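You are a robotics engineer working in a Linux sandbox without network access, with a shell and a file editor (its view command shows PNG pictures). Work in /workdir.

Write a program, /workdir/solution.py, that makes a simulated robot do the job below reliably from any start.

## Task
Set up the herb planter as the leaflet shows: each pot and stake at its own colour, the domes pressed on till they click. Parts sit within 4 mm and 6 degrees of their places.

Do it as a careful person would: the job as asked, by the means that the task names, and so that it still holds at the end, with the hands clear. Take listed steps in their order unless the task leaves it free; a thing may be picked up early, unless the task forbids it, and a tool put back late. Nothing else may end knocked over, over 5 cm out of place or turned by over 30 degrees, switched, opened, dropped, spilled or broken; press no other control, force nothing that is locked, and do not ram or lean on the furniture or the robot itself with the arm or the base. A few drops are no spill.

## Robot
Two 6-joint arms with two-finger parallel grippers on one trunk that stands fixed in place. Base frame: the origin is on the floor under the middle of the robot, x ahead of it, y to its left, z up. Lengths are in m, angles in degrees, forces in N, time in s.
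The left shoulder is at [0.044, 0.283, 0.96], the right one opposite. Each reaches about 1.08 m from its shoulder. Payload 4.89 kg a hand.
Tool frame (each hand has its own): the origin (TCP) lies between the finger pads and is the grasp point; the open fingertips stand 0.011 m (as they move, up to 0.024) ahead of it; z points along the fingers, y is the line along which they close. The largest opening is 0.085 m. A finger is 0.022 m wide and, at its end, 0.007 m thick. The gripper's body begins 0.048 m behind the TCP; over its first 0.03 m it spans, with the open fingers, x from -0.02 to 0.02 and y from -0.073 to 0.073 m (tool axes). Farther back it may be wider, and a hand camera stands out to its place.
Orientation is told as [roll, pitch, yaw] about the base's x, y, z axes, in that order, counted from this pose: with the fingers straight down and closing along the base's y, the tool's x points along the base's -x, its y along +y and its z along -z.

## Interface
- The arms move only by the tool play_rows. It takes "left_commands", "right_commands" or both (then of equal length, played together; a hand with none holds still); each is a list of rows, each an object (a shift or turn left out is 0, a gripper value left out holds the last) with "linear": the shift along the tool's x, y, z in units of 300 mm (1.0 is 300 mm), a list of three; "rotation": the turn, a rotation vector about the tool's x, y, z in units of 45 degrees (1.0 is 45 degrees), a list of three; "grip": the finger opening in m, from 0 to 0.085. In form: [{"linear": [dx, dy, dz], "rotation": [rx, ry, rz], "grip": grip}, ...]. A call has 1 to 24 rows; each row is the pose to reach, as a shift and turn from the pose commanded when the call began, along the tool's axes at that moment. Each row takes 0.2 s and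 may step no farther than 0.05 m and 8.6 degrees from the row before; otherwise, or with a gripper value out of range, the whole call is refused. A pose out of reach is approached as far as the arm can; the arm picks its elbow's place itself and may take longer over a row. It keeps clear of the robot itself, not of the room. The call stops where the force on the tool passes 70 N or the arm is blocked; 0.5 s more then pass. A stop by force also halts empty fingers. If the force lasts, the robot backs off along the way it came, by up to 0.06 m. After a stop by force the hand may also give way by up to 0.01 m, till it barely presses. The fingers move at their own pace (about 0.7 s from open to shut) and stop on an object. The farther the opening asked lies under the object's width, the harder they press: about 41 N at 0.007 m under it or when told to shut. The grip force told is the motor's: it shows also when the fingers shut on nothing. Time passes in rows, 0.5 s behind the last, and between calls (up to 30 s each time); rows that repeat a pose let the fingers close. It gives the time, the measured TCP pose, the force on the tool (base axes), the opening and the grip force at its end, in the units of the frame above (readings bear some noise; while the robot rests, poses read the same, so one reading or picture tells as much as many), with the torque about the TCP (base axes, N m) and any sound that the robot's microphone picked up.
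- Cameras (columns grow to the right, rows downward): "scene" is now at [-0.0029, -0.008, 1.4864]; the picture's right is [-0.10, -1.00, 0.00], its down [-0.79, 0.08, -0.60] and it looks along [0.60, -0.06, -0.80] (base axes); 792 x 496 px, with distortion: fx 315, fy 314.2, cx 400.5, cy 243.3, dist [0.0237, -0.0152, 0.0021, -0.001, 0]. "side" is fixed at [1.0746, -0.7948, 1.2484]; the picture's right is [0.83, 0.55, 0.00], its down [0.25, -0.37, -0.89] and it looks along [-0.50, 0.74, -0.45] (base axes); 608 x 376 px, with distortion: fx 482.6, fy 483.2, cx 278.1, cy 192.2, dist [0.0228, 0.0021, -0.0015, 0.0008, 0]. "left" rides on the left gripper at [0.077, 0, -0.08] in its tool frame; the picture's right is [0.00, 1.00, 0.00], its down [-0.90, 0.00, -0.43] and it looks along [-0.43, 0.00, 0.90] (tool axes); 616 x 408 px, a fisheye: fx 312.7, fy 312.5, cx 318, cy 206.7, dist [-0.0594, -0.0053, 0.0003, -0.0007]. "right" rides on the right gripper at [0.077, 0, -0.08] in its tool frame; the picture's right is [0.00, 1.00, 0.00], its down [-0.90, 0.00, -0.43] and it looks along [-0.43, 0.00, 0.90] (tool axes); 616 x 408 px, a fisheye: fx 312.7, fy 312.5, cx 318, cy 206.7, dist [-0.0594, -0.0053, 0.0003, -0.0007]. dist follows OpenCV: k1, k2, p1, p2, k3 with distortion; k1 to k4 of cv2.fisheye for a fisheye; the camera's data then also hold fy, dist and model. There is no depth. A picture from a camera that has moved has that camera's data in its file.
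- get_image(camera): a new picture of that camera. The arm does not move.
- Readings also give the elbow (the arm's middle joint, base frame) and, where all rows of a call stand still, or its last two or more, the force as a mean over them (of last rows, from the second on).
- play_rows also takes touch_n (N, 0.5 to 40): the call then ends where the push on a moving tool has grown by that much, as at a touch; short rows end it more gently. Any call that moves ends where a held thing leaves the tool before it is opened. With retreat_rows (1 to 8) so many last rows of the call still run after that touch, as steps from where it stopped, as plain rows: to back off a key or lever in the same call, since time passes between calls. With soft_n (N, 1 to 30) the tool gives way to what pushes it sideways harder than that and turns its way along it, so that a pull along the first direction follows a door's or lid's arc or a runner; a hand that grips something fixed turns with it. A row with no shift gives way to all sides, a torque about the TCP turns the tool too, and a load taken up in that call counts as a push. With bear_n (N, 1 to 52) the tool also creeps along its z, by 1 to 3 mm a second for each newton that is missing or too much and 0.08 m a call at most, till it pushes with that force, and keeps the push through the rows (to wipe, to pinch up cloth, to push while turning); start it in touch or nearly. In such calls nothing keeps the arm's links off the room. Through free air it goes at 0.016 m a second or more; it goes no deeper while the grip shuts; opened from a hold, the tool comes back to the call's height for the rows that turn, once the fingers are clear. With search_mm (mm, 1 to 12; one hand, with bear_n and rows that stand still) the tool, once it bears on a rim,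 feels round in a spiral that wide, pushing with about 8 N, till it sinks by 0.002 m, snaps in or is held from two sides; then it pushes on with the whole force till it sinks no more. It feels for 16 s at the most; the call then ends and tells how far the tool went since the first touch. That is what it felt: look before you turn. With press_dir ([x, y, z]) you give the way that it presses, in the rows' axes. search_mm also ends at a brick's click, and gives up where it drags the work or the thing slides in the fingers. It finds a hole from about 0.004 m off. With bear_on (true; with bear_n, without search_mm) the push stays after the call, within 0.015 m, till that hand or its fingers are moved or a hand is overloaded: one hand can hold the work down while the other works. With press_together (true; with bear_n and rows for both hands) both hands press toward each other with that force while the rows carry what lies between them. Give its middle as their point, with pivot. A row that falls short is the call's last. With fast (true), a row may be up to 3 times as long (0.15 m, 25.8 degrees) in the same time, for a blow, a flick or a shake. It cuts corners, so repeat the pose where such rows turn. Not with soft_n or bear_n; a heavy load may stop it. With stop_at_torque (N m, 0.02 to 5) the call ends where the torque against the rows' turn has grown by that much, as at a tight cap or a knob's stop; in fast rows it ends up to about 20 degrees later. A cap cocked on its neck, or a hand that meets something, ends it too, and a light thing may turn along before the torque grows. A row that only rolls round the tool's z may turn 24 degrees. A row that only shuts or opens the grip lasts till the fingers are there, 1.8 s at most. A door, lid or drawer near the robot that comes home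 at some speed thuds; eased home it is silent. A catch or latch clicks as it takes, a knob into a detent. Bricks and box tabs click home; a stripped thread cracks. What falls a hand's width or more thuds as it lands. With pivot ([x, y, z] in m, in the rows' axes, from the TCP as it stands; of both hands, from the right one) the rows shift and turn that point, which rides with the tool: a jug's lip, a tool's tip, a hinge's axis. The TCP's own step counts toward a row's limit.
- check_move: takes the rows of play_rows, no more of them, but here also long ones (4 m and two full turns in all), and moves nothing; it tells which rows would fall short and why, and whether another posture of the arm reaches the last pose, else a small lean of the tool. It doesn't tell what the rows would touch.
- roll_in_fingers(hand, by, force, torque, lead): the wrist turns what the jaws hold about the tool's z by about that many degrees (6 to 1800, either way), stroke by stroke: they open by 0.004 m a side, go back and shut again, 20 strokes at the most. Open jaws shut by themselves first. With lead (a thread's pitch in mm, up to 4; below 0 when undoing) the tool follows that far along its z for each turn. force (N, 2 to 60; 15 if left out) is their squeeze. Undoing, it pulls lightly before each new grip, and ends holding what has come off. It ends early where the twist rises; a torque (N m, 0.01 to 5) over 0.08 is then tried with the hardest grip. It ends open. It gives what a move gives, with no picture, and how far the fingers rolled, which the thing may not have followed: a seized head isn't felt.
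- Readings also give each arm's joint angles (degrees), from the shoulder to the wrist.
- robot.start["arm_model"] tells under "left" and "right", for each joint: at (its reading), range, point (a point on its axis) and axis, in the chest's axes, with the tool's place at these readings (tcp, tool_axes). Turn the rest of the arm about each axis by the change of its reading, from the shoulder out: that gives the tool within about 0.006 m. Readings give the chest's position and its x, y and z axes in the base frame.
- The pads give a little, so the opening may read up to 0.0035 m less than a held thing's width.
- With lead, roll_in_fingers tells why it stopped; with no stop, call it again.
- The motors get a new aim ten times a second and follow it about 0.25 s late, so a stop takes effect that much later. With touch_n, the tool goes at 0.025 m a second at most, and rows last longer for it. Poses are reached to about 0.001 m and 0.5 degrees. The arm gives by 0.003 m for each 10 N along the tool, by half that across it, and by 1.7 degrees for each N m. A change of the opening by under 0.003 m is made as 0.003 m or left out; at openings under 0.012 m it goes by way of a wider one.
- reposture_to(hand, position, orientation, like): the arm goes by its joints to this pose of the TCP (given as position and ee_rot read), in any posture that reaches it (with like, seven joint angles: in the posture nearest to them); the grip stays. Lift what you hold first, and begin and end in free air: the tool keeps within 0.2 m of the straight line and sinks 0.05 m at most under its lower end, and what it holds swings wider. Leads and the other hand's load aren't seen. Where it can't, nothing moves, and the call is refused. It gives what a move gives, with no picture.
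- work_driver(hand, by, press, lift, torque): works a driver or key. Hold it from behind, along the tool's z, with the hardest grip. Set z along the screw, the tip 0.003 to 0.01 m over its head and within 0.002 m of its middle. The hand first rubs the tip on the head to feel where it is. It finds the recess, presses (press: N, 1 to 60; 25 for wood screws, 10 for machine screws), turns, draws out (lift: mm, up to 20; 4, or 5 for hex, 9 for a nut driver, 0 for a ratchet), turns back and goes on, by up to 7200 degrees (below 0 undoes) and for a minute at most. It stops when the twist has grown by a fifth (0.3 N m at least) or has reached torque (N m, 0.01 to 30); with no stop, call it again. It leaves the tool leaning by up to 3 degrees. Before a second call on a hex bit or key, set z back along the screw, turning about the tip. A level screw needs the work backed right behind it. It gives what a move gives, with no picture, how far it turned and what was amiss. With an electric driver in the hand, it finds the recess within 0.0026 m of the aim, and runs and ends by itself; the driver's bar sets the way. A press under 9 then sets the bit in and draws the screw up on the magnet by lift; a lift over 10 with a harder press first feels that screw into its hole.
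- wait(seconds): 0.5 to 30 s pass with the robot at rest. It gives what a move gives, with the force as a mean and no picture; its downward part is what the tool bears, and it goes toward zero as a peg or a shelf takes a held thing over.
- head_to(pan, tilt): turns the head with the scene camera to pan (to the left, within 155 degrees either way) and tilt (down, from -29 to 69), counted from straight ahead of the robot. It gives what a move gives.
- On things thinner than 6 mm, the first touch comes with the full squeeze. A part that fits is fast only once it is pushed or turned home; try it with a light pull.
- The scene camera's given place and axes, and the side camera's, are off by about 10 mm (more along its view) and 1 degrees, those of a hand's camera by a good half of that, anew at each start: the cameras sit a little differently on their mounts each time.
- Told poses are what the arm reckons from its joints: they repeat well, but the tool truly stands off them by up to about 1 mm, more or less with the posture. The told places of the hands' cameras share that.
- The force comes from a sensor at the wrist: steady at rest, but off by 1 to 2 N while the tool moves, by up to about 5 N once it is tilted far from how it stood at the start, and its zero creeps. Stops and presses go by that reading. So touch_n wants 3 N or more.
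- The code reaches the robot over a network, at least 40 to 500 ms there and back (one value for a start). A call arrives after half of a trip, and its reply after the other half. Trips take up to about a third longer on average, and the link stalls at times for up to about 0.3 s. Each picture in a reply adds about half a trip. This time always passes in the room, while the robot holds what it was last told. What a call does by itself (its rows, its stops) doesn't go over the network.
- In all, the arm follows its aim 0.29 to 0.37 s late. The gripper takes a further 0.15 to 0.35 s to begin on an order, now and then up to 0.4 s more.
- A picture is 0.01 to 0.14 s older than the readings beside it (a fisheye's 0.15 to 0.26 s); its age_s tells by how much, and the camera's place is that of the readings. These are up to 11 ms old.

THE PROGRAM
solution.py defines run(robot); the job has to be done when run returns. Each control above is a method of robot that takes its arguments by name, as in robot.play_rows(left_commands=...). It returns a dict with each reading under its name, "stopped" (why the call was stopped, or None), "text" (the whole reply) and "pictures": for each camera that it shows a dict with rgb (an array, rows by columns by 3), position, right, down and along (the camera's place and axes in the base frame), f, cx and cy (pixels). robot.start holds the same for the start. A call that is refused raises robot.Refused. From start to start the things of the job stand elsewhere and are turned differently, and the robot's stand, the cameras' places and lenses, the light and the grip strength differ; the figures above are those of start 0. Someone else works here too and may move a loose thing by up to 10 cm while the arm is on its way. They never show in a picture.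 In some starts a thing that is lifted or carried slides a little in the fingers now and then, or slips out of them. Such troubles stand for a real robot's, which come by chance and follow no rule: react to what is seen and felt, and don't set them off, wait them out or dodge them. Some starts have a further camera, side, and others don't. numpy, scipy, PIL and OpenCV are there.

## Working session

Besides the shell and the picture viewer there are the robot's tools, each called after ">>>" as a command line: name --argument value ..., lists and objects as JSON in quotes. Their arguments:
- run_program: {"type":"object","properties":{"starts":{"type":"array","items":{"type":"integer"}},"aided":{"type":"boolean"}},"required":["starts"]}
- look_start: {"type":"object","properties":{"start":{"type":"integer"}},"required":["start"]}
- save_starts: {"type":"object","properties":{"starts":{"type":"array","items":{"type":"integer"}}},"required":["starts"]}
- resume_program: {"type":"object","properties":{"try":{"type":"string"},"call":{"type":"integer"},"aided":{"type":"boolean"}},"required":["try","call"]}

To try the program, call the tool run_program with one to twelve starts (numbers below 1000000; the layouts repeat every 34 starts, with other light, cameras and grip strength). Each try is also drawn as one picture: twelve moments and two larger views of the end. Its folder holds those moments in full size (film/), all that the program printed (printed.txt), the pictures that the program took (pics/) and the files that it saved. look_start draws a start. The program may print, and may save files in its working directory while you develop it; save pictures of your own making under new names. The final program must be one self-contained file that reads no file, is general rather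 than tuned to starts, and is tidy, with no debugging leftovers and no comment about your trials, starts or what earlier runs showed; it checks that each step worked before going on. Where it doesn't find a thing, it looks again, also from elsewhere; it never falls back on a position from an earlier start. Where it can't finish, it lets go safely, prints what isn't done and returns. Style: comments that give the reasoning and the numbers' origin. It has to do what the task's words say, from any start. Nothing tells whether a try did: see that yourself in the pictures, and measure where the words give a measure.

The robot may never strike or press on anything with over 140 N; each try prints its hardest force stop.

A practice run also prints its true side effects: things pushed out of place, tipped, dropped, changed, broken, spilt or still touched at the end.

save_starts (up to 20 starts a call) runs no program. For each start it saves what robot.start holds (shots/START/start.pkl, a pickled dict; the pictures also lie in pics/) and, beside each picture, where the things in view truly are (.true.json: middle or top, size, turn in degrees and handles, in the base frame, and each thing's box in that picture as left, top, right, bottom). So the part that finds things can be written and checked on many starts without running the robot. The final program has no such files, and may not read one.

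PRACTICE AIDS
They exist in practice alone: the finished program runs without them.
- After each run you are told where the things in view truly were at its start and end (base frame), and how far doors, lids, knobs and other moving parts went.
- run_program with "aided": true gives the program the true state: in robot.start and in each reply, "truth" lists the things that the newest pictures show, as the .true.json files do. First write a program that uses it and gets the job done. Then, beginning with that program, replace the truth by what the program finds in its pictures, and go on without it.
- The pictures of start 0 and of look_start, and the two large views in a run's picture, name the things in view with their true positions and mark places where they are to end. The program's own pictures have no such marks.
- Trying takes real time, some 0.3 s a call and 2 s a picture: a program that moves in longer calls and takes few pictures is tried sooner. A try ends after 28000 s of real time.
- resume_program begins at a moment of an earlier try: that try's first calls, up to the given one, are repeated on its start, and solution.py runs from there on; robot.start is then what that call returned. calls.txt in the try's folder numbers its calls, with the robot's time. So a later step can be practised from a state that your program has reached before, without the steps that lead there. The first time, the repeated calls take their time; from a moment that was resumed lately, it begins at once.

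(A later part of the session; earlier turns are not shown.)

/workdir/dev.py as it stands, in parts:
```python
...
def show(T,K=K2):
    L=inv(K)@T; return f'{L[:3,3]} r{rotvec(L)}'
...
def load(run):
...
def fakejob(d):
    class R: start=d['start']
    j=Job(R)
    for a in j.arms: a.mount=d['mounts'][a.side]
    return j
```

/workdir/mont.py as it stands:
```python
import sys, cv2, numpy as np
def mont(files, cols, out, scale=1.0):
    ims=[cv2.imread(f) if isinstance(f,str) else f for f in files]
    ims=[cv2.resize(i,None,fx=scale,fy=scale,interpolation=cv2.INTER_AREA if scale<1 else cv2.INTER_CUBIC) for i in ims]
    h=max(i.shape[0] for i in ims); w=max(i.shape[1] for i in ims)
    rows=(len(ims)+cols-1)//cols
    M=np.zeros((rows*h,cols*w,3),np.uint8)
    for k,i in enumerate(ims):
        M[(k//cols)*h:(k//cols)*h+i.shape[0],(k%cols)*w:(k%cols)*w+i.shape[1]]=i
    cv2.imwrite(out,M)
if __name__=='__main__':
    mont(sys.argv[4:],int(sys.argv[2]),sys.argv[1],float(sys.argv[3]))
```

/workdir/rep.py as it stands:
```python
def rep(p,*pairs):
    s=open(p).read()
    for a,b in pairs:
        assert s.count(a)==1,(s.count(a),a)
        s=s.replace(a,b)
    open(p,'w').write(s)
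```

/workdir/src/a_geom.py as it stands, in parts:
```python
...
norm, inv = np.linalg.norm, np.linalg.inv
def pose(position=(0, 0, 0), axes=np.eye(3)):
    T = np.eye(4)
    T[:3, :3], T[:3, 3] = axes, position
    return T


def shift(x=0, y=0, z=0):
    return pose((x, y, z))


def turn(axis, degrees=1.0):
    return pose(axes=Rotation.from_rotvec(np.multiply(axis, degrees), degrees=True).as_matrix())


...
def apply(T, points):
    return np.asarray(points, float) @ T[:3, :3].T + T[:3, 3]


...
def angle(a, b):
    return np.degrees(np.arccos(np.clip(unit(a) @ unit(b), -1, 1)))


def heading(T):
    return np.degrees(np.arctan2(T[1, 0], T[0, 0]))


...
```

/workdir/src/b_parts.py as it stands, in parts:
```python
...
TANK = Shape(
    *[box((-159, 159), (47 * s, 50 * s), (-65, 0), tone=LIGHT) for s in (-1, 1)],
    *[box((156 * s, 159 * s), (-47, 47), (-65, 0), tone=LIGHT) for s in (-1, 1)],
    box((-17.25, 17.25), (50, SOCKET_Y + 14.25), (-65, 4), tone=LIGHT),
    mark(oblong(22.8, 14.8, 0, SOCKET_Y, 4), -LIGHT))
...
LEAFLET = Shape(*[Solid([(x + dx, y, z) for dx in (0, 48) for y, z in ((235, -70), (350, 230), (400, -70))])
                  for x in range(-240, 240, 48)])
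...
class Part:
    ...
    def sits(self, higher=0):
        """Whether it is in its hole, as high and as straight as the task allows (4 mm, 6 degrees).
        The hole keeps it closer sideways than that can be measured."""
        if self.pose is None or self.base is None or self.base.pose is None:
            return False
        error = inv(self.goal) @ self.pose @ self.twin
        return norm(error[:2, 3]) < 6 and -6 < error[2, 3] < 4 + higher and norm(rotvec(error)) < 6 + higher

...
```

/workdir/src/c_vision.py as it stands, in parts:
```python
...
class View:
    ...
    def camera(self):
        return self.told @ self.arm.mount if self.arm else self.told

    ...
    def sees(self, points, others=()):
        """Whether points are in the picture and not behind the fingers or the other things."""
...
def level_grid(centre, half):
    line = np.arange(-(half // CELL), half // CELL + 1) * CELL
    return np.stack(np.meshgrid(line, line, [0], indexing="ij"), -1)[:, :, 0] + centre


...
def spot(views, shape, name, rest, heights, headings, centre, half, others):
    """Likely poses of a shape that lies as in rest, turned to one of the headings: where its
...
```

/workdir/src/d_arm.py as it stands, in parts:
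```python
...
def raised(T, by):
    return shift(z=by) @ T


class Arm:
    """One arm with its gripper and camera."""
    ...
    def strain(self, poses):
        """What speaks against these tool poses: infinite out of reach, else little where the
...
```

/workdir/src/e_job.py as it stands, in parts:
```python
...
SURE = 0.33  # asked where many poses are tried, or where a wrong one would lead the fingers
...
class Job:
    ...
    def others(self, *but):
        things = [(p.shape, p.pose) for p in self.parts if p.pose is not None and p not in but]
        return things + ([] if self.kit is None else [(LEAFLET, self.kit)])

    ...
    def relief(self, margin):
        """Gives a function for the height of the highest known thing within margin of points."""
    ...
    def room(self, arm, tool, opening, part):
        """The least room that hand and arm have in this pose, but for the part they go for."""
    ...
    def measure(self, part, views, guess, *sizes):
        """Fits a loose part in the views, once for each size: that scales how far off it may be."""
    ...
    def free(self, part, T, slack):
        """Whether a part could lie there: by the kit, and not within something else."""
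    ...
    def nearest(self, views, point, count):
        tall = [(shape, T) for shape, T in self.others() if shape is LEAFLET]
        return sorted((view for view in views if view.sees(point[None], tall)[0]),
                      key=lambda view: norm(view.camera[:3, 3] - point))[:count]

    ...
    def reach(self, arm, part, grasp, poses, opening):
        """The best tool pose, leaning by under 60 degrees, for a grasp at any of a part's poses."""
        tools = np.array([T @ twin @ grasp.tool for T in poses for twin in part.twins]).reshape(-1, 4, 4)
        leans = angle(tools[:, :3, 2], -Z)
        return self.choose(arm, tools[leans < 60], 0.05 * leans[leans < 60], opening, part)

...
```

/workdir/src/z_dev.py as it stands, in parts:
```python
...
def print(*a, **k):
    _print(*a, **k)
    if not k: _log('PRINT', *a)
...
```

View /workdir/v/a.png

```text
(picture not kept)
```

```bash
cd /workdir; sed -n 60,340p src/c_vision.py
```

```text
        """Whether points are in the picture and not behind the fingers or the other things."""
        ok = self.inside(self.project(points))
        if self.arm:
            others = [*others, (gripper(self.opening), self.told @ inv(CAMERA))]
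        eye = self.camera[:3, 3]
        for shape, T in others:
            back = inv(T)
            ok[ok] = ~shape.hides(apply(back, points[ok]), apply(back, eye), 1.0)
        return ok


# The hand camera in the tool frame, as the robot tells it.
CAMERA = shift(77, 0, -79.5) @ turn(Y, -25.48) @ turn(Z, 90)


def outline(view, shape, T, others):
    """The bits of a shape's edges that should show in a view, and their kinds: 2 for marks,
    1 for the outline against the background, and 0 for creases and edges before the thing's
    own body, which may be faint."""
    eye = apply(inv(T), view.camera[:3, 3])
    middle, _, n1, n2, _ = shape.bits.transpose(1, 0, 2)
    front1, front2 = (((eye - middle) * n).sum(1) > 0 for n in (n1, n2))
    keep = (front1 != front2) | front1 & ((n1 * n2).sum(1) < 0.5)
    keep[keep] = ~shape.hides(middle[keep], eye, -0.2)
    keep[keep] = view.sees(apply(T, middle[keep]), others)
    beside = (middle + unit(n1 + n2) / 2)[keep]
    plain = (front1 != front2)[keep] & (shape.printed[keep] | ~shape.hides(beside, 2 * beside - eye, 0))
    bits = shape.bits[keep]
    bits[~plain, 4] = 0
    return bits, plain * (1 + shape.printed[keep])


def edge_peaks(view, bits, T, reach):
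    """Looks across each bit for colour steps. Gives its outward normal in the picture, the
    offsets and strengths (0 to 1) of the strongest steps, and its weight (less under 6 px)."""
    middle, along, n1, n2, tone = bits.transpose(1, 0, 2)
    px = view.project(apply(T, middle))
    along = view.project(apply(T, middle + along / 2)) - view.project(apply(T, middle - along / 2))
    normal = unit(along)[:, ::-1] * (1, -1)
    outward = view.project(apply(T, middle + unit(n1 + n2) * 0.1)) - px
    normal *= np.where((normal * outward).sum(1) < 0, -1, 1)[:, None]
    offsets = np.arange(-reach - 2, reach + 2.1, 0.5)
    lines = px[:, None] + offsets[:, None] * normal[:, None]
    profile = np.mean([view.sample(lines + along[:, None] * f) for f in (-.4, -.2, 0, .2, .4)], 0)
    slope = 2 * ndimage.gaussian_filter1d(profile, 1.5, axis=1, order=1, mode="nearest")
    slope = np.where(tone.any(1)[:, None], -(slope * tone[:, None]).sum(2), norm(slope, axis=2))
    slope *= 150 / (profile.mean((1, 2)) + 30)[:, None]  # steps count alike in light and shade
    before, here, after = slope[:, 3:-5], slope[:, 4:-4], slope[:, 5:-3]
    height = np.where((here > before) & (here >= after), here - 1, 0).clip(0)  # 1: the grain
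    exact = offsets[4:-4] + (after - before) / (4 * (2 * here - before - after).clip(1e-6))
    best = np.argsort(-height, 1)[:, :2 + int(reach) // 4]
    height, exact = (np.take_along_axis(a, best, 1) for a in (height, exact))
    return normal, exact.clip(-reach, reach), height / (height + 6), (norm(along, axis=1) / 6).clip(0, 1)


class Fit:
    """Moves a shape till its edges lie on the colour steps in the views.

    spread tells how far the guess may be off, along and about the axes of the frame pivot.
    Unless toned, any colour step counts, as it has to for a pot on a ring of its own colour.
    With mount_spread the camera's mount is fitted as well. The results are pose, mount,
    length (how many bits of edge should show), share (how much of that is there, 0 to 1),
    quality (stricter: outline and marks both have to be there) and support (the quality in
    each view).
    """

    SWELL = 0.4  # px by which blur and glare may shift all of an outline outward or inward

    def __init__(self, views, shape, guess, spread, pivot=None, others=(), toned=True,
                 mount_spread=(0,) * 6):
        self.views, self.shape, self.guess = views, shape, guess
        self.others, self.toned = others, toned
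        self.pivot = guess @ pose(shape.centre) if pivot is None else pivot
        spread = np.r_[spread, mount_spread]
        self.basis = np.diag(spread)[spread > 0]
        x = np.zeros(len(self.basis))
        for wide in (True, False, False):
            x = self.improve(x, wide)
        self.pose, self.mount = self.placed(x)

    def placed(self, x):
        move = x @ self.basis
        return self.pivot @ step(move[:6]) @ inv(self.pivot) @ self.guess, step(move[6:])

    def improve(self, x, wide):
        places = [self.placed(x + d) for d in np.r_[[0 * x], np.eye(len(x)) * 0.01]]
        rows = []
        for k, view in enumerate(self.views):
            poses = [view.camera @ inv(view.camera @ mount) @ T for T, mount in places]
            bits, kind = outline(view, self.shape, poses[0], self.others)
            bits[:, 4] *= self.toned
            if len(bits) > 2:
                px = np.array([view.project(apply(T, bits[:, 0])) for T in poses])
                rows.append(((px[1:] - px[0]) / 0.01, k, bits, kind, poses[0]))
        self.length, self.share, self.quality, self.support = 0, 0, 0, np.zeros(len(self.views))
        if not rows:
            return x
        # The first search reaches as far as twice the spread carries the edges.
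        carry = np.median(np.concatenate([norm(row[0], axis=0).max(1) for row in rows]))
        reach = np.clip(2 * carry, 4, 40).round() if wide else 3
        found = []
        for motion, k, bits, kind, T in rows:
            normal, offset, strength, size = edge_peaks(self.views[k], bits, T, reach)
            found.append((np.c_[(motion * normal).sum(2).T, self.SWELL * (kind > 0)], offset,
                          strength * size[:, None], size, kind, np.full(len(bits), k)))
        J, offset, strength, size, kind, index = map(np.concatenate, zip(*found))
        # Each try is drawn toward the steps near it, by a pull that narrows to 0.7 px.
        x = np.r_[x, 0]
        tries = np.random.default_rng(0).normal(size=(64 if wide else 1, len(x)))
        tries[0] = 0
        for width in np.geomspace(max(reach / 5, 1.2), 0.7, 12 if wide else 6):
            near = strength * np.exp(-0.5 * ((offset - (tries @ J.T)[..., None]) / width) ** 2)
            weight, target = near.max(2), offset[np.arange(len(J)), near.argmax(2)]
            weight /= 2 * width ** 2
            A = (J.T * weight[:, None]) @ J + np.eye(len(x))
            tries = np.linalg.solve(A, ((weight * target) @ J - x)[..., None])[..., 0]
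        match = near.max(2)
        best = np.argmax(match.sum(1) - ((x + tries) ** 2).sum(1))

        def rate(chosen):
            groups = [chosen & (kind == k) for k in (1, 2)]
            shares = [match[best, g].sum() / size[g].sum() for g in groups if size[g].sum() > 3]
            return np.prod(shares) ** (1 / len(shares)) if shares else 0

        # Three more bits that count as missing keep a few lucky ones from proving anything.
        self.length = size[kind > 0].sum()
        self.share = match[best, kind > 0].sum() / (self.length + 3)
        self.quality = rate(index >= 0)
        self.support = np.array([rate(index == k) for k in range(len(self.views))])
        return (x + tries[best])[:-1]


CELL = 3  # mm; about one pixel of the head camera on the table


def cue(rgb, name):
    """How much each colour looks like the name: one of TONE, "light" or "dark"."""
    if name not in TONE:
        return np.log(rgb.min(-1).clip(110)) if name == "light" else -np.log(rgb[..., 1:].mean(-1) + 10)
    likeness = unit(rgb - rgb.mean(-1, keepdims=True)) @ np.array(list(TONE.values())).T
    hue = (likeness.argmax(-1) == list(TONE).index(name)) & (likeness.max(-1) > 0.9)
    return hue * ((np.ptp(rgb, axis=-1) / (rgb.max(-1) + 10) - 0.3) / 0.2).clip(0, 1)


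def level_grid(centre, half):
    line = np.arange(-(half // CELL), half // CELL + 1) * CELL
    return np.stack(np.meshgrid(line, line, [0], indexing="ij"), -1)[:, :, 0] + centre


def cue_map(views, name, grid, others=()):
    """The views' mean cue on a level grid. Only things at that height line up in all views."""
    total, count = np.zeros((2,) + grid.shape[:2])
    coarse = grid[::4, ::4]
    for view in views:
        seen = view.sees(coarse.reshape(-1, 3), others).reshape(coarse.shape[:2])
        seen = np.kron(ndimage.binary_erosion(seen), np.ones((4, 4)))[:len(grid), :len(grid)]
        # Steep, near views count most: in them a thing hides little beside it.
        way = view.camera[:3, 3] - grid
        weight = seen * (way[..., 2].clip(0) / (way ** 2).sum(-1)) ** 4
        total += weight * cue(view.sample(view.project(grid)), name)
        count += weight
    if count.any():
        total = np.where(count > 0, total / count.clip(1e-30), total.sum() / count.sum())
    return total.astype(np.float32)


def peaks(score, count, apart):
    tops = np.argwhere(score == ndimage.maximum_filter(score, 2 * apart // CELL + 1))
    return [tuple(p) for p in tops[np.argsort(-score[tuple(tops.T)])[:count]]]


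def spot_deck(view, centre, half):
    """Finds the row of four coloured rings. Its length in the picture gives its height."""
    grid = level_grid(centre, half)
    ring = (abs(norm(level_grid(0, 36), axis=-1) - 27) < 7).astype(np.float32)
    maps = {colour: cv2.filter2D(cue_map([view], colour, grid), -1, ring / ring.sum())
            for colour in RING_X}
    best, found = 0.1, None  # a ring fills about half of its band
    for green, red in itertools.product(peaks(maps["green"], 8, 30), peaks(maps["red"], 8, 30)):
        row = np.subtract(red, green) / (RING_X["red"] - RING_X["green"])
        middle, scale = np.add(red, green) / 2, 1 / (CELL * norm(row) + 1e-9)
        score = min(maps[c][tuple(np.round(middle + x * row).astype(int))]
                    for c, x in RING_X.items())
        if score > best and 0.75 < scale < 1.3:
            eye = view.camera[:3, 3]
            place = eye + scale * ((grid[green] + grid[red]) / 2 - eye)
            best, found = score, (pose(place) @ turn(Z, np.degrees(np.arctan2(row[1], row[0])))
                                  @ shift(y=-RING_Y))
    return found


def spot(views, shape, name, rest, heights, headings, centre, half, others):
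    """Likely poses of a shape that lies as in rest, turned to one of the headings: where its
    level cut stands out from the band round it on all its long sides. Seen aslant, an upright
    thing smears out to opposite sides at its lowest and highest cut; what is left is its own."""
    grids = [level_grid((*centre[:2], height), half) for height in heights]
    seen = np.min([cue_map(views, name, grid, others) for grid in grids], 0)
    patch = level_grid(Z * np.mean(heights), shape.radius + 15)
    rest = shift(*-apply(rest, shape.centre)[:2]) @ rest
    scores = []
    for yaw in headings:
        inside = shape.distance(apply(inv(turn(Z, yaw) @ rest), patch.reshape(-1, 3))) < 1.5
        inside = inside.reshape(patch.shape[:2])
        away, nearest = ndimage.distance_transform_edt(~ndimage.binary_fill_holes(inside), CELL,
                                                       return_indices=True)
        dx, dy = np.indices(inside.shape) - nearest
        side = np.round((np.degrees(np.arctan2(dy, dx)) - yaw) / 90) % 4
        bands = [(away > 4) & (away < 13) & (side == k) for k in range(4)]
        scores.append(np.min([cv2.filter2D(seen, -1, inside / inside.sum() - band / band.sum())
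                              for band in bands if band.sum() > 0.1 * np.sum(bands)], 0))
    score, which = np.max(scores, 0), np.argmax(scores, 0)
    return [(score[p], shift(*grids[0][p][:2]) @ turn(Z, headings[which[p]]) @ rest)
            for p in peaks(score, 200, 18) if score[p] > 0.05]


@functools.lru_cache(None)
def silhouettes(shape):
    """The shape's outline from 600 directions, each as 32 points with their outward normals."""
    k = np.arange(600) + 0.5
    height, around = 1 - k / 300, k * np.pi * (3 - np.sqrt(5))  # evenly spread by the golden angle
    ways = np.c_[np.sqrt(1 - height ** 2)[:, None] * np.c_[np.cos(around), np.sin(around)], height]
    table = []
    for way in ways:
        middle, along, n1, n2, _ = shape.bits[~shape.printed].transpose(1, 0, 2)
        across = np.cross(along, way)
        across *= np.sign((across * (n1 + n2)).sum(1))[:, None]
        keep = (n1 @ way > 0) != (n2 @ way > 0)
        keep[keep] = ~shape.hides((middle + unit(across) - 500 * way)[keep], 1e5 * way, 0)
        run = np.cumsum(norm(across, axis=1) * keep)
        chosen = np.searchsorted(run, (np.arange(32) + 0.5) / 32 * run[-1])
        table.append((middle[chosen], unit(across[chosen])))
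    return KDTree(ways), np.array(table, np.float32)


def contrast(view, shape, tone, axes, places, reach):
    """For many poses at once: how much the colours so many mm inside and outside of the
    shape's outline differ (toward the tone, if there is one), from -1 to 1."""
    ways, table = silhouettes(shape)
    eyes = np.einsum("nij,ni->nj", axes, view.camera[:3, 3] - places) - shape.centre
    points, outward = (table[ways.query(unit(eyes))[1]] @ axes[:, None].swapaxes(2, 3)).swapaxes(0, 1)
    px = [view.project(points + side * reach * outward + places[:, None]) for side in (-1, 1)]
    inner, outer = (view.sample(p, 0.7 * reach) for p in px)  # a millimetre is about a pixel
    change = (inner - outer) * 150 / ((inner + outer).mean(2, keepdims=True) / 2 + 30)
    change = change @ tone if tone.any() else norm(change, axis=2)
    return (view.inside(px[0]) * change / (abs(change) + 15)).mean(1)


def swarm(views, shape, name, spots, floor):
    """Likely poses of a shape that may lie any way round, with its middle near one of the spots.
    Random poses are strewn where the cue stands out; the best are bred on while the blur narrows."""
    rng, size, weight = np.random.default_rng(0), min(shape.spans.min(), 22), 0
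    for view in views:
        near, far = (ndimage.gaussian_filter(cue(view.rgb, name), r) for r in (size / 2, 2 * size))
        weight += ndimage.map_coordinates((near - far).clip(0, 0.2), view.project(spots).T[::-1], order=0)
    weight = (weight / len(views) + 0.02) ** 2
    centres = rng.choice(spots, 30000, p=weight / weight.sum()) + rng.normal(0, 3, (30000, 3))
    turns, spots = Rotation.random(len(centres), random_state=0), KDTree(spots)
    tone = TONE.get(name, LIGHT * (name == "light"))
    for families, reach in zip(np.geomspace(200, 16, 20).astype(int), np.geomspace(5, 1.2, 20)):
        axes = turns.as_matrix()
        places = centres - axes @ shape.centre
        lowest = places[:, 2] + (axes[:, 2] @ shape.points[::5].T).min(1)
        score = np.mean([contrast(view, shape, tone, axes, places, reach) for view in views], 0)
        score -= 0.03 * ((floor - lowest).clip(0) + (spots.query(centres)[0] - 8).clip(0))
        # Poses that are like a better one, or near it, make room for rivals.
        traits, best = np.c_[centres, axes[:, :, 2] * shape.spans[0]], []
        for _ in range(families):
            best.append(score.argmax())
            score -= norm(traits - traits[best[-1]], axis=1) < 12
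            score -= 0.02 * (norm(centres - centres[best[-1]], axis=1) < 30)
        parents = np.repeat(best, 20)
        noise = rng.normal(size=(len(parents), 6)) * rng.uniform(0.2, 1.2, (len(parents), 1)) * reach
        noise[::20] = 0
        centres = centres[parents] + noise[:, :3]
        turns = turns[parents] * Rotation.from_rotvec(noise[:, 3:] / shape.spans)
    return [pose(places[k], axes[k]) for k in best]
```

```bash
cd /workdir; cat > t30.py <<'E'
import glob,re
for f in sorted(glob.glob('runs/0[12]*/log.txt')):
    L=[l for l in open(f) if 'candidate' not in l]
    for i,l in enumerate(L):
        if 'left the tool' in l and 'TEXT' in l:
            tr=[x for x in L[i:i+8] if '] trouble' in x]
            name=tr[0].split('trouble')[1].strip() if tr else '?'
            mv=[x for x in L[i:i+14] if 'MOVED' in x]
            print(f[5:-8], l.split(']')[0][1:], name, '|', mv[0].split('MOVED')[1].strip()[-62:] if mv else '', '|', [x for x in L if 'PRINT' in x][-1].split('PRINT')[1].strip()[:22])
E
python t30.py; ls runs | sed 's/_.*//' | uniq -c | tail -18 | tr '\n' ' '
```

```text
015_start2 127 304s p45 yellow pot |  | Traceback (most recent
017_start0 184 342s p45 red pot | g pot [-223.0   -7.0  786.0] -> [-199.0   43.0  776.0] t76 y34 | not done: ['purple pot
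017_start0 902 1316s p138 mast | lamp mast [295.0 230.0 766.0] -> [268.0 225.0 763.0] t87 y7 | not done: ['purple pot
017_start11 206 371s p49 dome for the green pot | pot deck [-66.0 142.0 821.0] -> [-72.0 144.0 821.0] t0 y-3 | not done: ['purple pot
017_start11 875 1211s p136 purple stake | edling pot [-20.0 160.0 836.0] -> [-10.0 156.0 836.0] t36 y-63 | not done: ['purple pot
017_start2 159 340s p36 red pot | dling pot [-212.0  -34.0  786.0] -> [107.0 141.0 866.0] t2 y74 | not done: ['dome for t
018_start5 107 222s p27 green pot |  pot [-216.0  122.0  786.0] -> [-289.0   54.0  776.0] t76 y155 | not done: ['green pot'
023_start15 109 235s p28 green pot | g pot [-222.0  112.0  786.0] -> [-192.0  121.0  788.0] t45 y93 | The planter is set up.
023_start15 176 396s p41 yellow pot | g pot [-290.0  -46.0  786.0] -> [-210.0   50.0  776.0] t76 y25 | The planter is set up.
023_start9 132 275s p32 yellow pot |  pot [-228.0  -36.0  786.0] -> [-171.0   40.0  776.0] t76 y-18 | Not done: red pot, dom
024_start17 124 264s p31 yellow pot | ling pot [-304.0   -7.0  786.0] -> [-45.0 142.0 866.0] t0 y-67 | The planter is set up.
024_start17 162 354s p39 purple pot |  | The planter is set up.
024_start21 93 194s p25 deck | pot deck [  1.0   1.0 773.0] -> [  0.0 133.0 845.0] t1 y0 | Not done: yellow pot, 
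024_start21 147 315s p36 yellow pot | g pot [-304.0   -8.0  786.0] -> [-266.0  -35.0  776.0] t76 y35 | Not done: yellow pot, 
024_start27 288 567s p60 purple stake | hyme stake [-258.0  312.0  779.0] -> [ 47.0 102.0 856.0] t0 y1 | The planter is set up.
024_start9 130 274s p31 yellow pot |  | The planter is set up.
026_start21 110 629s p31 red pot |  | Not done: dome for the
027_start21 387 732s p76 mast | lamp mast [296.0 232.0 766.0] -> [261.0 181.0 758.0] t90 y173 | Not done: mast, lamp
      1 010       1 011       1 012       1 013       1 014       1 015       6 016       6 017      12 018      12 019       1 020       1 021       1 022      12 023      12 024       1 025       1 026      12 027 
```

```bash
cd /workdir; cat src/a_geom.py; cat t28.py
```

```text
"""Sets up the herb planter in the leaflet's order: deck, pots, domes, stakes, gauge, mast, lamp.

Lengths are in mm and angles in degrees; poses are 4x4 matrices. Only the Arm class talks to
the robot in its own units. The sizes of the parts were measured on the kit; where they lie is
found in the pictures each time.
"""
import collections
import contextlib
import dataclasses
import functools
import itertools

import cv2
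import numpy as np
from scipy import ndimage
from scipy.spatial import ConvexHull, KDTree
from scipy.spatial.transform import Rotation

# ---------------------------------------------------------------------------------- geometry

X, Y, Z = np.eye(3)
norm, inv = np.linalg.norm, np.linalg.inv


def pose(position=(0, 0, 0), axes=np.eye(3)):
    T = np.eye(4)
    T[:3, :3], T[:3, 3] = axes, position
    return T


def shift(x=0, y=0, z=0):
    return pose((x, y, z))


def turn(axis, degrees=1.0):
    return pose(axes=Rotation.from_rotvec(np.multiply(axis, degrees), degrees=True).as_matrix())


def step(six):
    """A small move, given as a shift and a rotation vector."""
    return pose(six[:3]) @ turn(six[3:])


def rotvec(T):
    return Rotation.from_matrix(T[:3, :3]).as_rotvec(degrees=True)


def apply(T, points):
    return np.asarray(points, float) @ T[:3, :3].T + T[:3, 3]


def unit(v):
    return v / (norm(v, axis=-1, keepdims=True) + 1e-12)


def angle(a, b):
    return np.degrees(np.arccos(np.clip(unit(a) @ unit(b), -1, 1)))


def heading(T):
    return np.degrees(np.arctan2(T[1, 0], T[0, 0]))


def level(T):
    """The same place and heading, standing upright."""
    return pose(T[:3, 3]) @ turn(Z, heading(T))


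# The tool with its fingers straight down, closing along y; its camera is then on the -x side.
DOWN = turn(Y, 180)


class Solid:
    """A convex piece of a thing: its bounding planes, and its edges cut into short bits.

    tone is the direction in RGB in which the piece differs from what lies round it, if known.
    """

    def __init__(self, corners, tone=(0, 0, 0), flat=False):
        corners = np.array(corners, float)
        hull = ConvexHull(corners)
        normals = hull.equations[:, :3]
        self.planes, self.flat = np.unique(hull.equations.round(5), axis=0), flat
        bits = []
        for face, neighbours in enumerate(hull.neighbors):
            for k, other in enumerate(neighbours):
                if other > face and normals[face] @ normals[other] < 0.9999:
                    a, b = corners[np.delete(hull.simplices[face], k)]
                    n = int(np.ceil(norm(b - a) / 6))
                    bits += [(a + (b - a) * (i + 0.5) / n, (b - a) / n, normals[face],
                              normals[other], tone) for i in range(n)]
        self.bits = np.array(bits, float)

    def distance(self, points):
        """Never more than the true distance of each point; below zero inside."""
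        return (points @ self.planes[:, :3].T + self.planes[:, 3]).max(1)

    def hides(self, points, eye, grow):
        """Whether the solid, grown by so much, lies between each point and the eye."""
        outside = points @ self.planes[:, :3].T + self.planes[:, 3] - grow
        rate = (eye - points) @ self.planes[:, :3].T + 1e-9
        cross = -outside / rate
        enter = np.where(rate < 0, cross, 0).max(1).clip(0)
        return enter < np.where(rate > 0, cross, 1).min(1).clip(None, 1)


def box(xs, ys, zs, **look):
    return Solid(list(itertools.product(xs, ys, zs)), **look)


def circle(r, x=0, y=0, z=0, sides=36):
    a = np.linspace(0, 2 * np.pi, sides, endpoint=False)
    r = r * (1 + (np.pi / sides) ** 2 / 4)  # edge middles and corners then err equally
    return np.c_[x + r * np.cos(a), y + r * np.sin(a), z + 0 * a]


def oblong(width, depth, x=0, y=0, z=0):
    return np.array([(x + i * width / 2, y + j * depth / 2, z) for i in (-1, 1) for j in (-1, 1)])


def lathe(profile, sides=36, **look):
    """A round piece from its (radius, height) pairs."""
    return Solid(np.concatenate([circle(r, z=z, sides=sides) for r, z in profile]), **look)


def mark(outline, tone):
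    """A printed patch or the mouth of a hole: only its outline shows, and only from above."""
    return Solid(np.r_[outline, [outline.mean(0) - Z]], tone, flat=True)


class Shape:
    """A thing as it shows in pictures. Its bulk adds what is in the way but has no plain edges."""

    def __init__(self, *solids, more=None):
        self.bulk = Shape(*solids, more) if more else self
        self.solids = [s for s in solids if not s.flat]
        self.bits = np.concatenate([s.bits for s in solids])
        self.printed = np.concatenate([np.full(len(s.bits), s.flat) for s in solids])
        self.points = self.bits[:, 0]
        self.cores = np.array([s.bits[:, 0].mean(0) for s in self.solids])
        self.centre = (self.points.min(0) + self.points.max(0)) / 2
        self.radius = norm(self.points - self.centre, axis=1).max()
        # How far it reaches from each of its axes, which tells how much a turn shows.
        self.spans = np.array([norm(np.cross(self.points - self.centre, a), axis=1).max() for a in (X, Y, Z)])

    def distance(self, points):
        return np.min([s.distance(points) for s in self.solids], 0)

    def hides(self, points, eye, grow):
        return np.any([s.hides(points, eye, grow) for s in self.solids], 0)

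    def bottom(self, T):
        return apply(T, self.points)[:, 2].min()


def gap(a, Ta, b, Tb):
    """About how far two shapes are apart; below zero where they overlap."""
    a, b, move = a.bulk, b.bulk, inv(Tb) @ Ta
    if b.distance(apply(move, [a.centre]))[0] > a.radius + 10:
        return np.inf
    return min(b.distance(apply(move, np.r_[a.points[::2], a.cores])).min(),
               a.distance(apply(inv(move), b.points[::3])).min())


# offline: does drag find a way for lying parts near the planter?
from t7 import *
import sys
rng=np.random.default_rng(int(sys.argv[1])); Arm.can=lambda *a:True; Job.park=Job.travel=lambda *a,**k:None
Arm.go=Arm.move=lambda *a,**k:None
def feel(s,g,f=4): s.tool=g
Arm.feel=feel
for s in map(int,sys.argv[2:]):
    J,K=setup(s); J.holders=[p.pose for p in J.parts if p.holder]; J.kit=J.tank.pose
    J.spots=[p.centre[:2] for p in J.parts if 0 in p.stands]
    for p in J.parts[1:]:
        if p.name in sys.argv[0:0] or p.name in('red pot','red stake','gauge','mast','lamp'):
            t0=time.time(); start=p.centre; out=[]
            for k in range(6):
                while True:
                    tilt={'pot':76}.get(p.name.split()[-1],90) if p.name!='lamp' else rng.choice([0,0,90,180])
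                    rest=turn(Z,rng.uniform(0,360))@turn(X,-tilt)@shift(*-p.shape.centre); f=rng.uniform()
                    T=shift(*(f*start+(1-f)*p.goal[:3,3]+rng.normal(0,50,3))[:2])@raised(rest,J.board-p.shape.bottom(rest))
                    c=apply(inv(J.kit)@T,p.shape.centre)
                    if (abs(c[0])>159 or abs(c[1])>50) and all(gap(p.shape,T,*o)>1 for o in J.obstacles(p)): break
                p.pose=T; p.strayed=True; p.tries=2; n=''; got=[]
                def note(w,*a):
                    if w=='drag': got.append(a)
                Job.plan.__globals__['note']=note
                for _ in range(6):
                    was=p.pose; got.clear()
                    try:
                        pl=J.plan(p); J.active=pl.arm; p.pose=pl.place@inv(pl.grasp.tool); n+='F' if pl.final else 's'
                        if pl.final: break
                    except Trouble:
                        if not got: n+='X'; break
                        n+='b' if got[0][1] else 'o'; p.pose=shift(*got[0][2]*60)@was
                out.append(n+(f"({tilt};{c[0]:.0f},{c[1]:.0f})" if 'F' not in n else ''))
            print(s,p.name,f'{time.time()-t0:.0f}s',' '.join(out),flush=True)
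        p.pose=p.goal
```

```bash
cd /workdir; cat > t31.py <<'E'
# state at an event; which grasps have room where the part lies
from dev import *
import sys
def state(run,call):
    d=load(run); j=fakejob(d); P={p.name:p for p in j.parts}
    first=[e for e in d['events'] if e['what']=='plan'][0]; ev=[e for e in d['events'] if e['call']<=call][-1]
    j.board=ev['board']; j.kit=first['poses']['tank']; K=ev['K']
    j.holders=[first['poses'][p.name] for p in j.parts if p.holder]
    j.spots=[apply(first['poses'][p.name],p.shape.centre)[:2] for p in j.parts if 0 in p.stands and first['poses'][p.name] is not None and abs(first['poses'][p.name][2,3]-j.board)<3]
    for n,T in ev['poses'].items(): P[n].pose=T
    for p in j.parts: p.placed=p is j.tank or p.sits()
    Arm.can=lambda *a:True; Job.park=lambda *a:None
    return d,j,P,K,ev
if __name__=='__main__':
    d,j,P,K,ev=state(sys.argv[1],int(sys.argv[2])); part=P[ev['part']]; print(part.name,show(part.pose,K))
    for g in part.grasps:
        for arm in j.arms:
            tools=np.array([part.pose@t@g.tool for t in part.twins]); lean=angle(tools[:,:3,2],-Z); tools=tools[lean<60]
            if len(tools): print(arm.side,g.tool[:3,3],g.width,'strain',arm.strain(tools),'room',[round(j.room(arm,T,g.width+16,part),1) for T in tools], 'goal',j.reach(arm,part,g,[part.goal],g.width+7)[0])
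E
python t31.py 027_start21 463
```

```text
mast [246.47  81.32 761.45] r[-86.75 -33.88 -44.12]
left [-16.09   0.   151.09] 14 strain [inf inf] room [np.float64(-30.6), np.float64(-4.6)] goal 2.7062045662440855
right [-16.09   0.   151.09] 14 strain [ inf 3.13] room [np.float64(-4.7), np.float64(-4.6)] goal 3.8405992906703625
left [  0.    18.24 100.  ] 22 strain [2.34 1.56] room [np.float64(-47.4), np.float64(-47.3)] goal inf
right [  0.    18.24 100.  ] 22 strain [3.06 0.54] room [np.float64(-48.8), np.float64(-48.8)] goal inf
```

```bash
cd /workdir; python t31.py 027_start21 490 | sed 's/np.float64//g'; cat > t32.py <<'E'
from t31 import *
d,j,P,K,ev=state('027_start21',389); part=P['mast']; print(apply(inv(K),ev['poses']['tank'][:3,3]))
for idx in (range(77,81),range(81,85),range(93,97)):
    views=d['v'][idx]; 
    c=np.mean([v.camera[:3,3]+v.camera[:3,2]*(j.board-v.camera[2,3])/v.camera[2,2] for v in views],0); print('centre',apply(inv(K),c))
    tall=[(s,T) for s,T in j.others(part) if s in (TANK,LEAFLET)]
    for rest,cuts in ((part.rest,(8,22)),(shift(z=7)@turn(X,90),(3,13)),(shift(z=7)@turn(X,90),(7,))):
        t=time.time(); g=spot(views,part.shape,part.cue,raised(rest,j.board),np.add(j.board,cuts),range(0,360,4),c,220,tall)
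        g=[x for x in g if j.free(part,x[1],7)]
        print(cuts,f'{time.time()-t:.1f}s',[(round(float(s),2),apply(inv(K)@T,part.shape.centre)[:2].round().astype(int).tolist()) for s,T in g[:8]])
E
python t32.py
```

```text
mast [294.15 273.89 757.85] r[ -23.17 -118.53  119.56]
left [ -0.   -13.42 148.42] 22 strain [inf inf] room [(-53.9), (-1.1)] goal 3.771804518312199
right [ -0.   -13.42 148.42] 22 strain [3.18  inf] room [(-11.2), (-1.1)] goal 2.6510424507010657
left [ -0.   -18.92 153.92] 22 strain [inf inf] room [(-10.1), (4.4)] goal 3.7833852027093684
right [ -0.   -18.92 153.92] 22 strain [3.17  inf] room [(-5.8), (-58.0)] goal 2.654969347372615
left [  0.    18.24 100.  ] 22 strain [inf inf] room [(-37.6), (-51.4)] goal inf
right [  0.    18.24 100.  ] 22 strain [0.38 3.22] room [(-7.9), (-7.9)] goal inf
[  1.16 133.44 815.52]
centre [168.77 228.06 750.63]
(8, 22) 0.7s [(0.25, [48, 128]), (0.24, [118, 118]), (0.21, [169, -82]), (0.21, [80, 173]), (0.2, [196, -54]), (0.19, [266, 16]), (0.19, [222, -24]), (0.18, [69, 90])]
(3, 13) 0.5s [(0.28, [52, 128]), (0.26, [105, 122]), (0.19, [264, 14]), (0.18, [69, 90]), (0.17, [194, -56]), (0.17, [224, 181]), (0.17, [169, -82]), (0.17, [258, 186])]
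(7,) 0.5s [(0.3, [56, 128]), (0.29, [105, 122]), (0.21, [82, 171]), (0.2, [224, 181]), (0.19, [302, 175]), (0.18, [270, 20]), (0.18, [198, 164]), (0.18, [71, 92])]
centre [169.26 227.64 750.63]
(8, 22) 0.5s [(0.25, [44, 128]), (0.25, [120, 115]), (0.19, [169, -82]), (0.19, [86, 162]), (0.18, [271, 20]), (0.18, [197, -55]), (0.18, [222, -25]), (0.17, [67, 88])]
(3, 13) 0.5s [(0.28, [48, 128]), (0.26, [101, 122]), (0.2, [80, 173]), (0.18, [273, 22]), (0.17, [67, 88]), (0.17, [31, 81]), (0.17, [210, 183]), (0.17, [199, 164])]
(7,) 0.5s [(0.32, [57, 128]), (0.2, [229, 181]), (0.2, [80, 173]), (0.19, [199, 164]), (0.19, [303, 175]), (0.18, [271, 20]), (0.17, [72, 92]), (0.17, [48, 251])]
centre [257.38 181.89 750.63]
(8, 22) 0.5s [(0.21, [174, -45]), (0.2, [338, -47]), (0.17, [194, 169]), (0.17, [73, 112]), (0.17, [94, 133]), (0.16, [160, 165]), (0.15, [60, 159]), (0.14, [461, 76])]
(3, 13) 0.5s [(0.25, [230, -100]), (0.2, [174, -45]), (0.2, [175, 167]), (0.2, [141, 163]), (0.18, [71, 118]), (0.18, [226, 176]), (0.17, [338, -47]), (0.17, [96, 165])]
(7,) 0.5s [(0.24, [62, 114]), (0.23, [156, 165]), (0.23, [192, 171]), (0.22, [223, -94]), (0.2, [124, 150]), (0.18, [174, -45]), (0.17, [43, 193]), (0.17, [62, 165])]
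```

```bash
cd /workdir; cat > /tmp/e.py <<'E'
from rep import rep
rep('src/c_vision.py',
('''def swarm(views, shape, name, spots, floor):
    """Likely poses of a shape that may lie any way round, with its middle near one of the spots.
    Random poses are strewn where the cue stands out; the best are bred on while the blur narrows."""
''','''def swarm(views, shape, name, spots, floor, rest=None):
    """Likely poses of a shape with its middle near one of the spots. It may lie any way round,
    or else as in rest, with any heading. Random poses are strewn where the cue stands out; the
    best are bred on while the blur narrows."""
'''),
('''    centres = rng.choice(spots, 30000, p=weight / weight.sum()) + rng.normal(0, 3, (30000, 3))
    turns, spots = Rotation.random(len(centres), random_state=0), KDTree(spots)
''','''    freedom = np.ones(6) if rest is None else np.array((1, 1, 0, 0, 0, 1))
    centres = rng.choice(spots, 30000, p=weight / weight.sum()) + rng.normal(0, 3, (30000, 3)) * freedom[:3]
    turns, spots = Rotation.random(len(centres), random_state=0), KDTree(spots)
    if rest is not None:
        turns = Rotation.from_rotvec(np.outer(rng.uniform(-np.pi, np.pi, len(centres)), Z)) * rest
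'''),
('''        noise[::20] = 0
        centres = centres[parents] + noise[:, :3]
        turns = turns[parents] * Rotation.from_rotvec(noise[:, 3:] / shape.spans)
''','''        noise[::20] = 0
        centres, turns = centres[parents] + noise[:, :3] * freedom[:3], turns[parents]
        turns = Rotation.from_rotvec(turns.apply(noise[:, 3:] / shape.spans) * freedom[3:]) * turns
'''))
E
python /tmp/e.py; cat > t32.py <<'E'
from t31 import *
d,j,P,K,ev=state('027_start21',389); part=P['mast']; part.strayed=True
for idx in (range(77,81),range(81,85),range(93,97)):
    views=d['v'][idx]; 
    c=np.mean([v.camera[:3,3]+v.camera[:3,2]*(j.board-v.camera[2,3])/v.camera[2,2] for v in views],0); print('centre',apply(inv(K),c))
    t=time.time()
    spots=level_grid((*c[:2],j.board+7),220)[::3,::3].reshape(-1,3)
    spots=spots[j.relief(5)(spots)<=j.board]
    spots=spots[sum(v.sees(spots,j.others()) for v in views)>1]
    g=swarm(views,part.shape,part.cue,spots,j.board-11,Rotation.from_rotvec(X*np.pi/2))
    print(f'{time.time()-t:.1f}s',[(apply(inv(K)@T,part.shape.centre)[:2].round().astype(int).tolist()) for T in g])
    for T in g:
        f=j.measure(part,j.nearest(views,apply(T,part.shape.centre),4),T,.7,.4,.3)
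        if f.share>SURE: print('   ',apply(inv(K)@f.pose,part.shape.centre),f.pose[2,:3],round(f.share,2),round(f.length),j.free(part,f.pose,3))
E
python t32.py
```

```text
centre [168.77 228.06 750.63]
4.1s [[260, 179], [114, 354], [260, 184], [42, 233], [261, 192], [80, 353], [152, 353], [40, 232], [120, 375], [8, 233], [80, 353], [147, 354], [256, 151], [57, 232], [184, 354], [87, 375]]
    [260.06 180.53 757.4 ] [ 0.05  1.   -0.  ] 0.57 269 True
    [114.87 354.91 754.81] [0.14 0.99 0.01] 0.59 238 True
    [260.07 180.53 757.4 ] [-0.05  1.    0.  ] 0.57 269 True
    [260.06 180.53 757.4 ] [ 0.05  1.   -0.  ] 0.57 269 True
    [ 80.37 355.08 755.02] [0.14 0.99 0.01] 0.62 168 True
    [151.55 354.68 754.71] [-0.14  0.99 -0.  ] 0.53 260 True
    [ 80.4  355.09 755.01] [-0.14  0.99 -0.01] 0.62 168 True
    [150.16 354.7  754.7 ] [0.14 0.99 0.  ] 0.53 260 True
    [256.23 149.07 757.31] [-0.05  1.    0.  ] 0.46 253 True
    [187.16 354.48 754.63] [-0.14  0.99 -0.  ] 0.49 258 True
centre [169.26 227.64 750.63]
3.8s [[260, 181], [260, 181], [90, 354], [42, 233], [119, 375], [170, 353], [34, 232], [258, 168], [86, 375], [60, 353], [262, 193], [48, 233], [2, 233], [257, 163], [266, 231], [72, 232]]
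    [259.88 180.62 757.19] [0.06 1.   0.  ] 0.58 269 True
    [259.88 180.62 757.19] [-0.06  1.   -0.  ] 0.58 269 True
    [ 87.54 355.42 754.63] [0.13 0.99 0.  ] 0.63 175 True
    [166.73 354.56 754.76] [-0.13  0.99  0.  ] 0.51 259 True
    [258.23 167.19 757.15] [-0.06  1.    0.  ] 0.52 262 True
    [ 62.08 355.68 754.63] [-0.14  0.99 -0.  ] 0.58 160 True
    [261.13 190.63 757.17] [0.06 1.   0.  ] 0.52 271 True
    [257.18 158.66 757.14] [ 0.06  1.   -0.  ] 0.49 259 True
    [265.63 227.18 757.19] [0.06 1.   0.  ] 0.42 277 True
centre [257.38 181.89 750.63]
3.7s [[260, 182], [260, 183], [262, 195], [125, 355], [257, 149], [266, 228], [257, 151], [118, 355], [196, 354], [255, 137], [261, 195], [178, 354], [229, 353], [352, 121], [254, 118], [265, 234]]
    [260.26 181.01 757.73] [-0.07  1.   -0.  ] 0.5 304 True
    [260.26 181.01 757.73] [0.07 1.   0.  ] 0.5 304 True
    [261.59 191.78 757.7 ] [-0.07  1.   -0.  ] 0.43 302 True
    [123.64 353.   760.77] [-0.31  0.95 -0.  ] 0.57 110 True
    [256.54 150.38 757.77] [0.07 1.   0.  ] 0.39 306 True
    [266.3  230.59 757.58] [0.07 1.   0.  ] 0.36 291 True
    [256.55 150.44 757.77] [-0.07  1.   -0.  ] 0.39 306 True
    [115.33 353.05 760.77] [ 0.3   0.95 -0.  ] 0.59 106 True
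    [195.78 355.87 753.71] [-0.34  0.94 -0.01] 0.39 219 True
    [254.95 137.23 757.82] [-0.07  1.   -0.  ] 0.36 301 True
    [261.59 191.76 757.7 ] [0.07 1.   0.  ] 0.43 302 True
    [178.54 356.21 753.73] [-0.34  0.94 -0.01] 0.43 172 True
    [232.36 355.65 753.63] [-0.34  0.94 -0.01] 0.34 244 True
    [351.41 119.94 757.3 ] [ 0.02  1.   -0.  ] 0.33 300 True
    [252.7  118.19 757.81] [-0.08  1.    0.  ] 0.34 293 True
    [266.86 235.27 757.63] [-0.07  1.   -0.  ] 0.36 288 True
```

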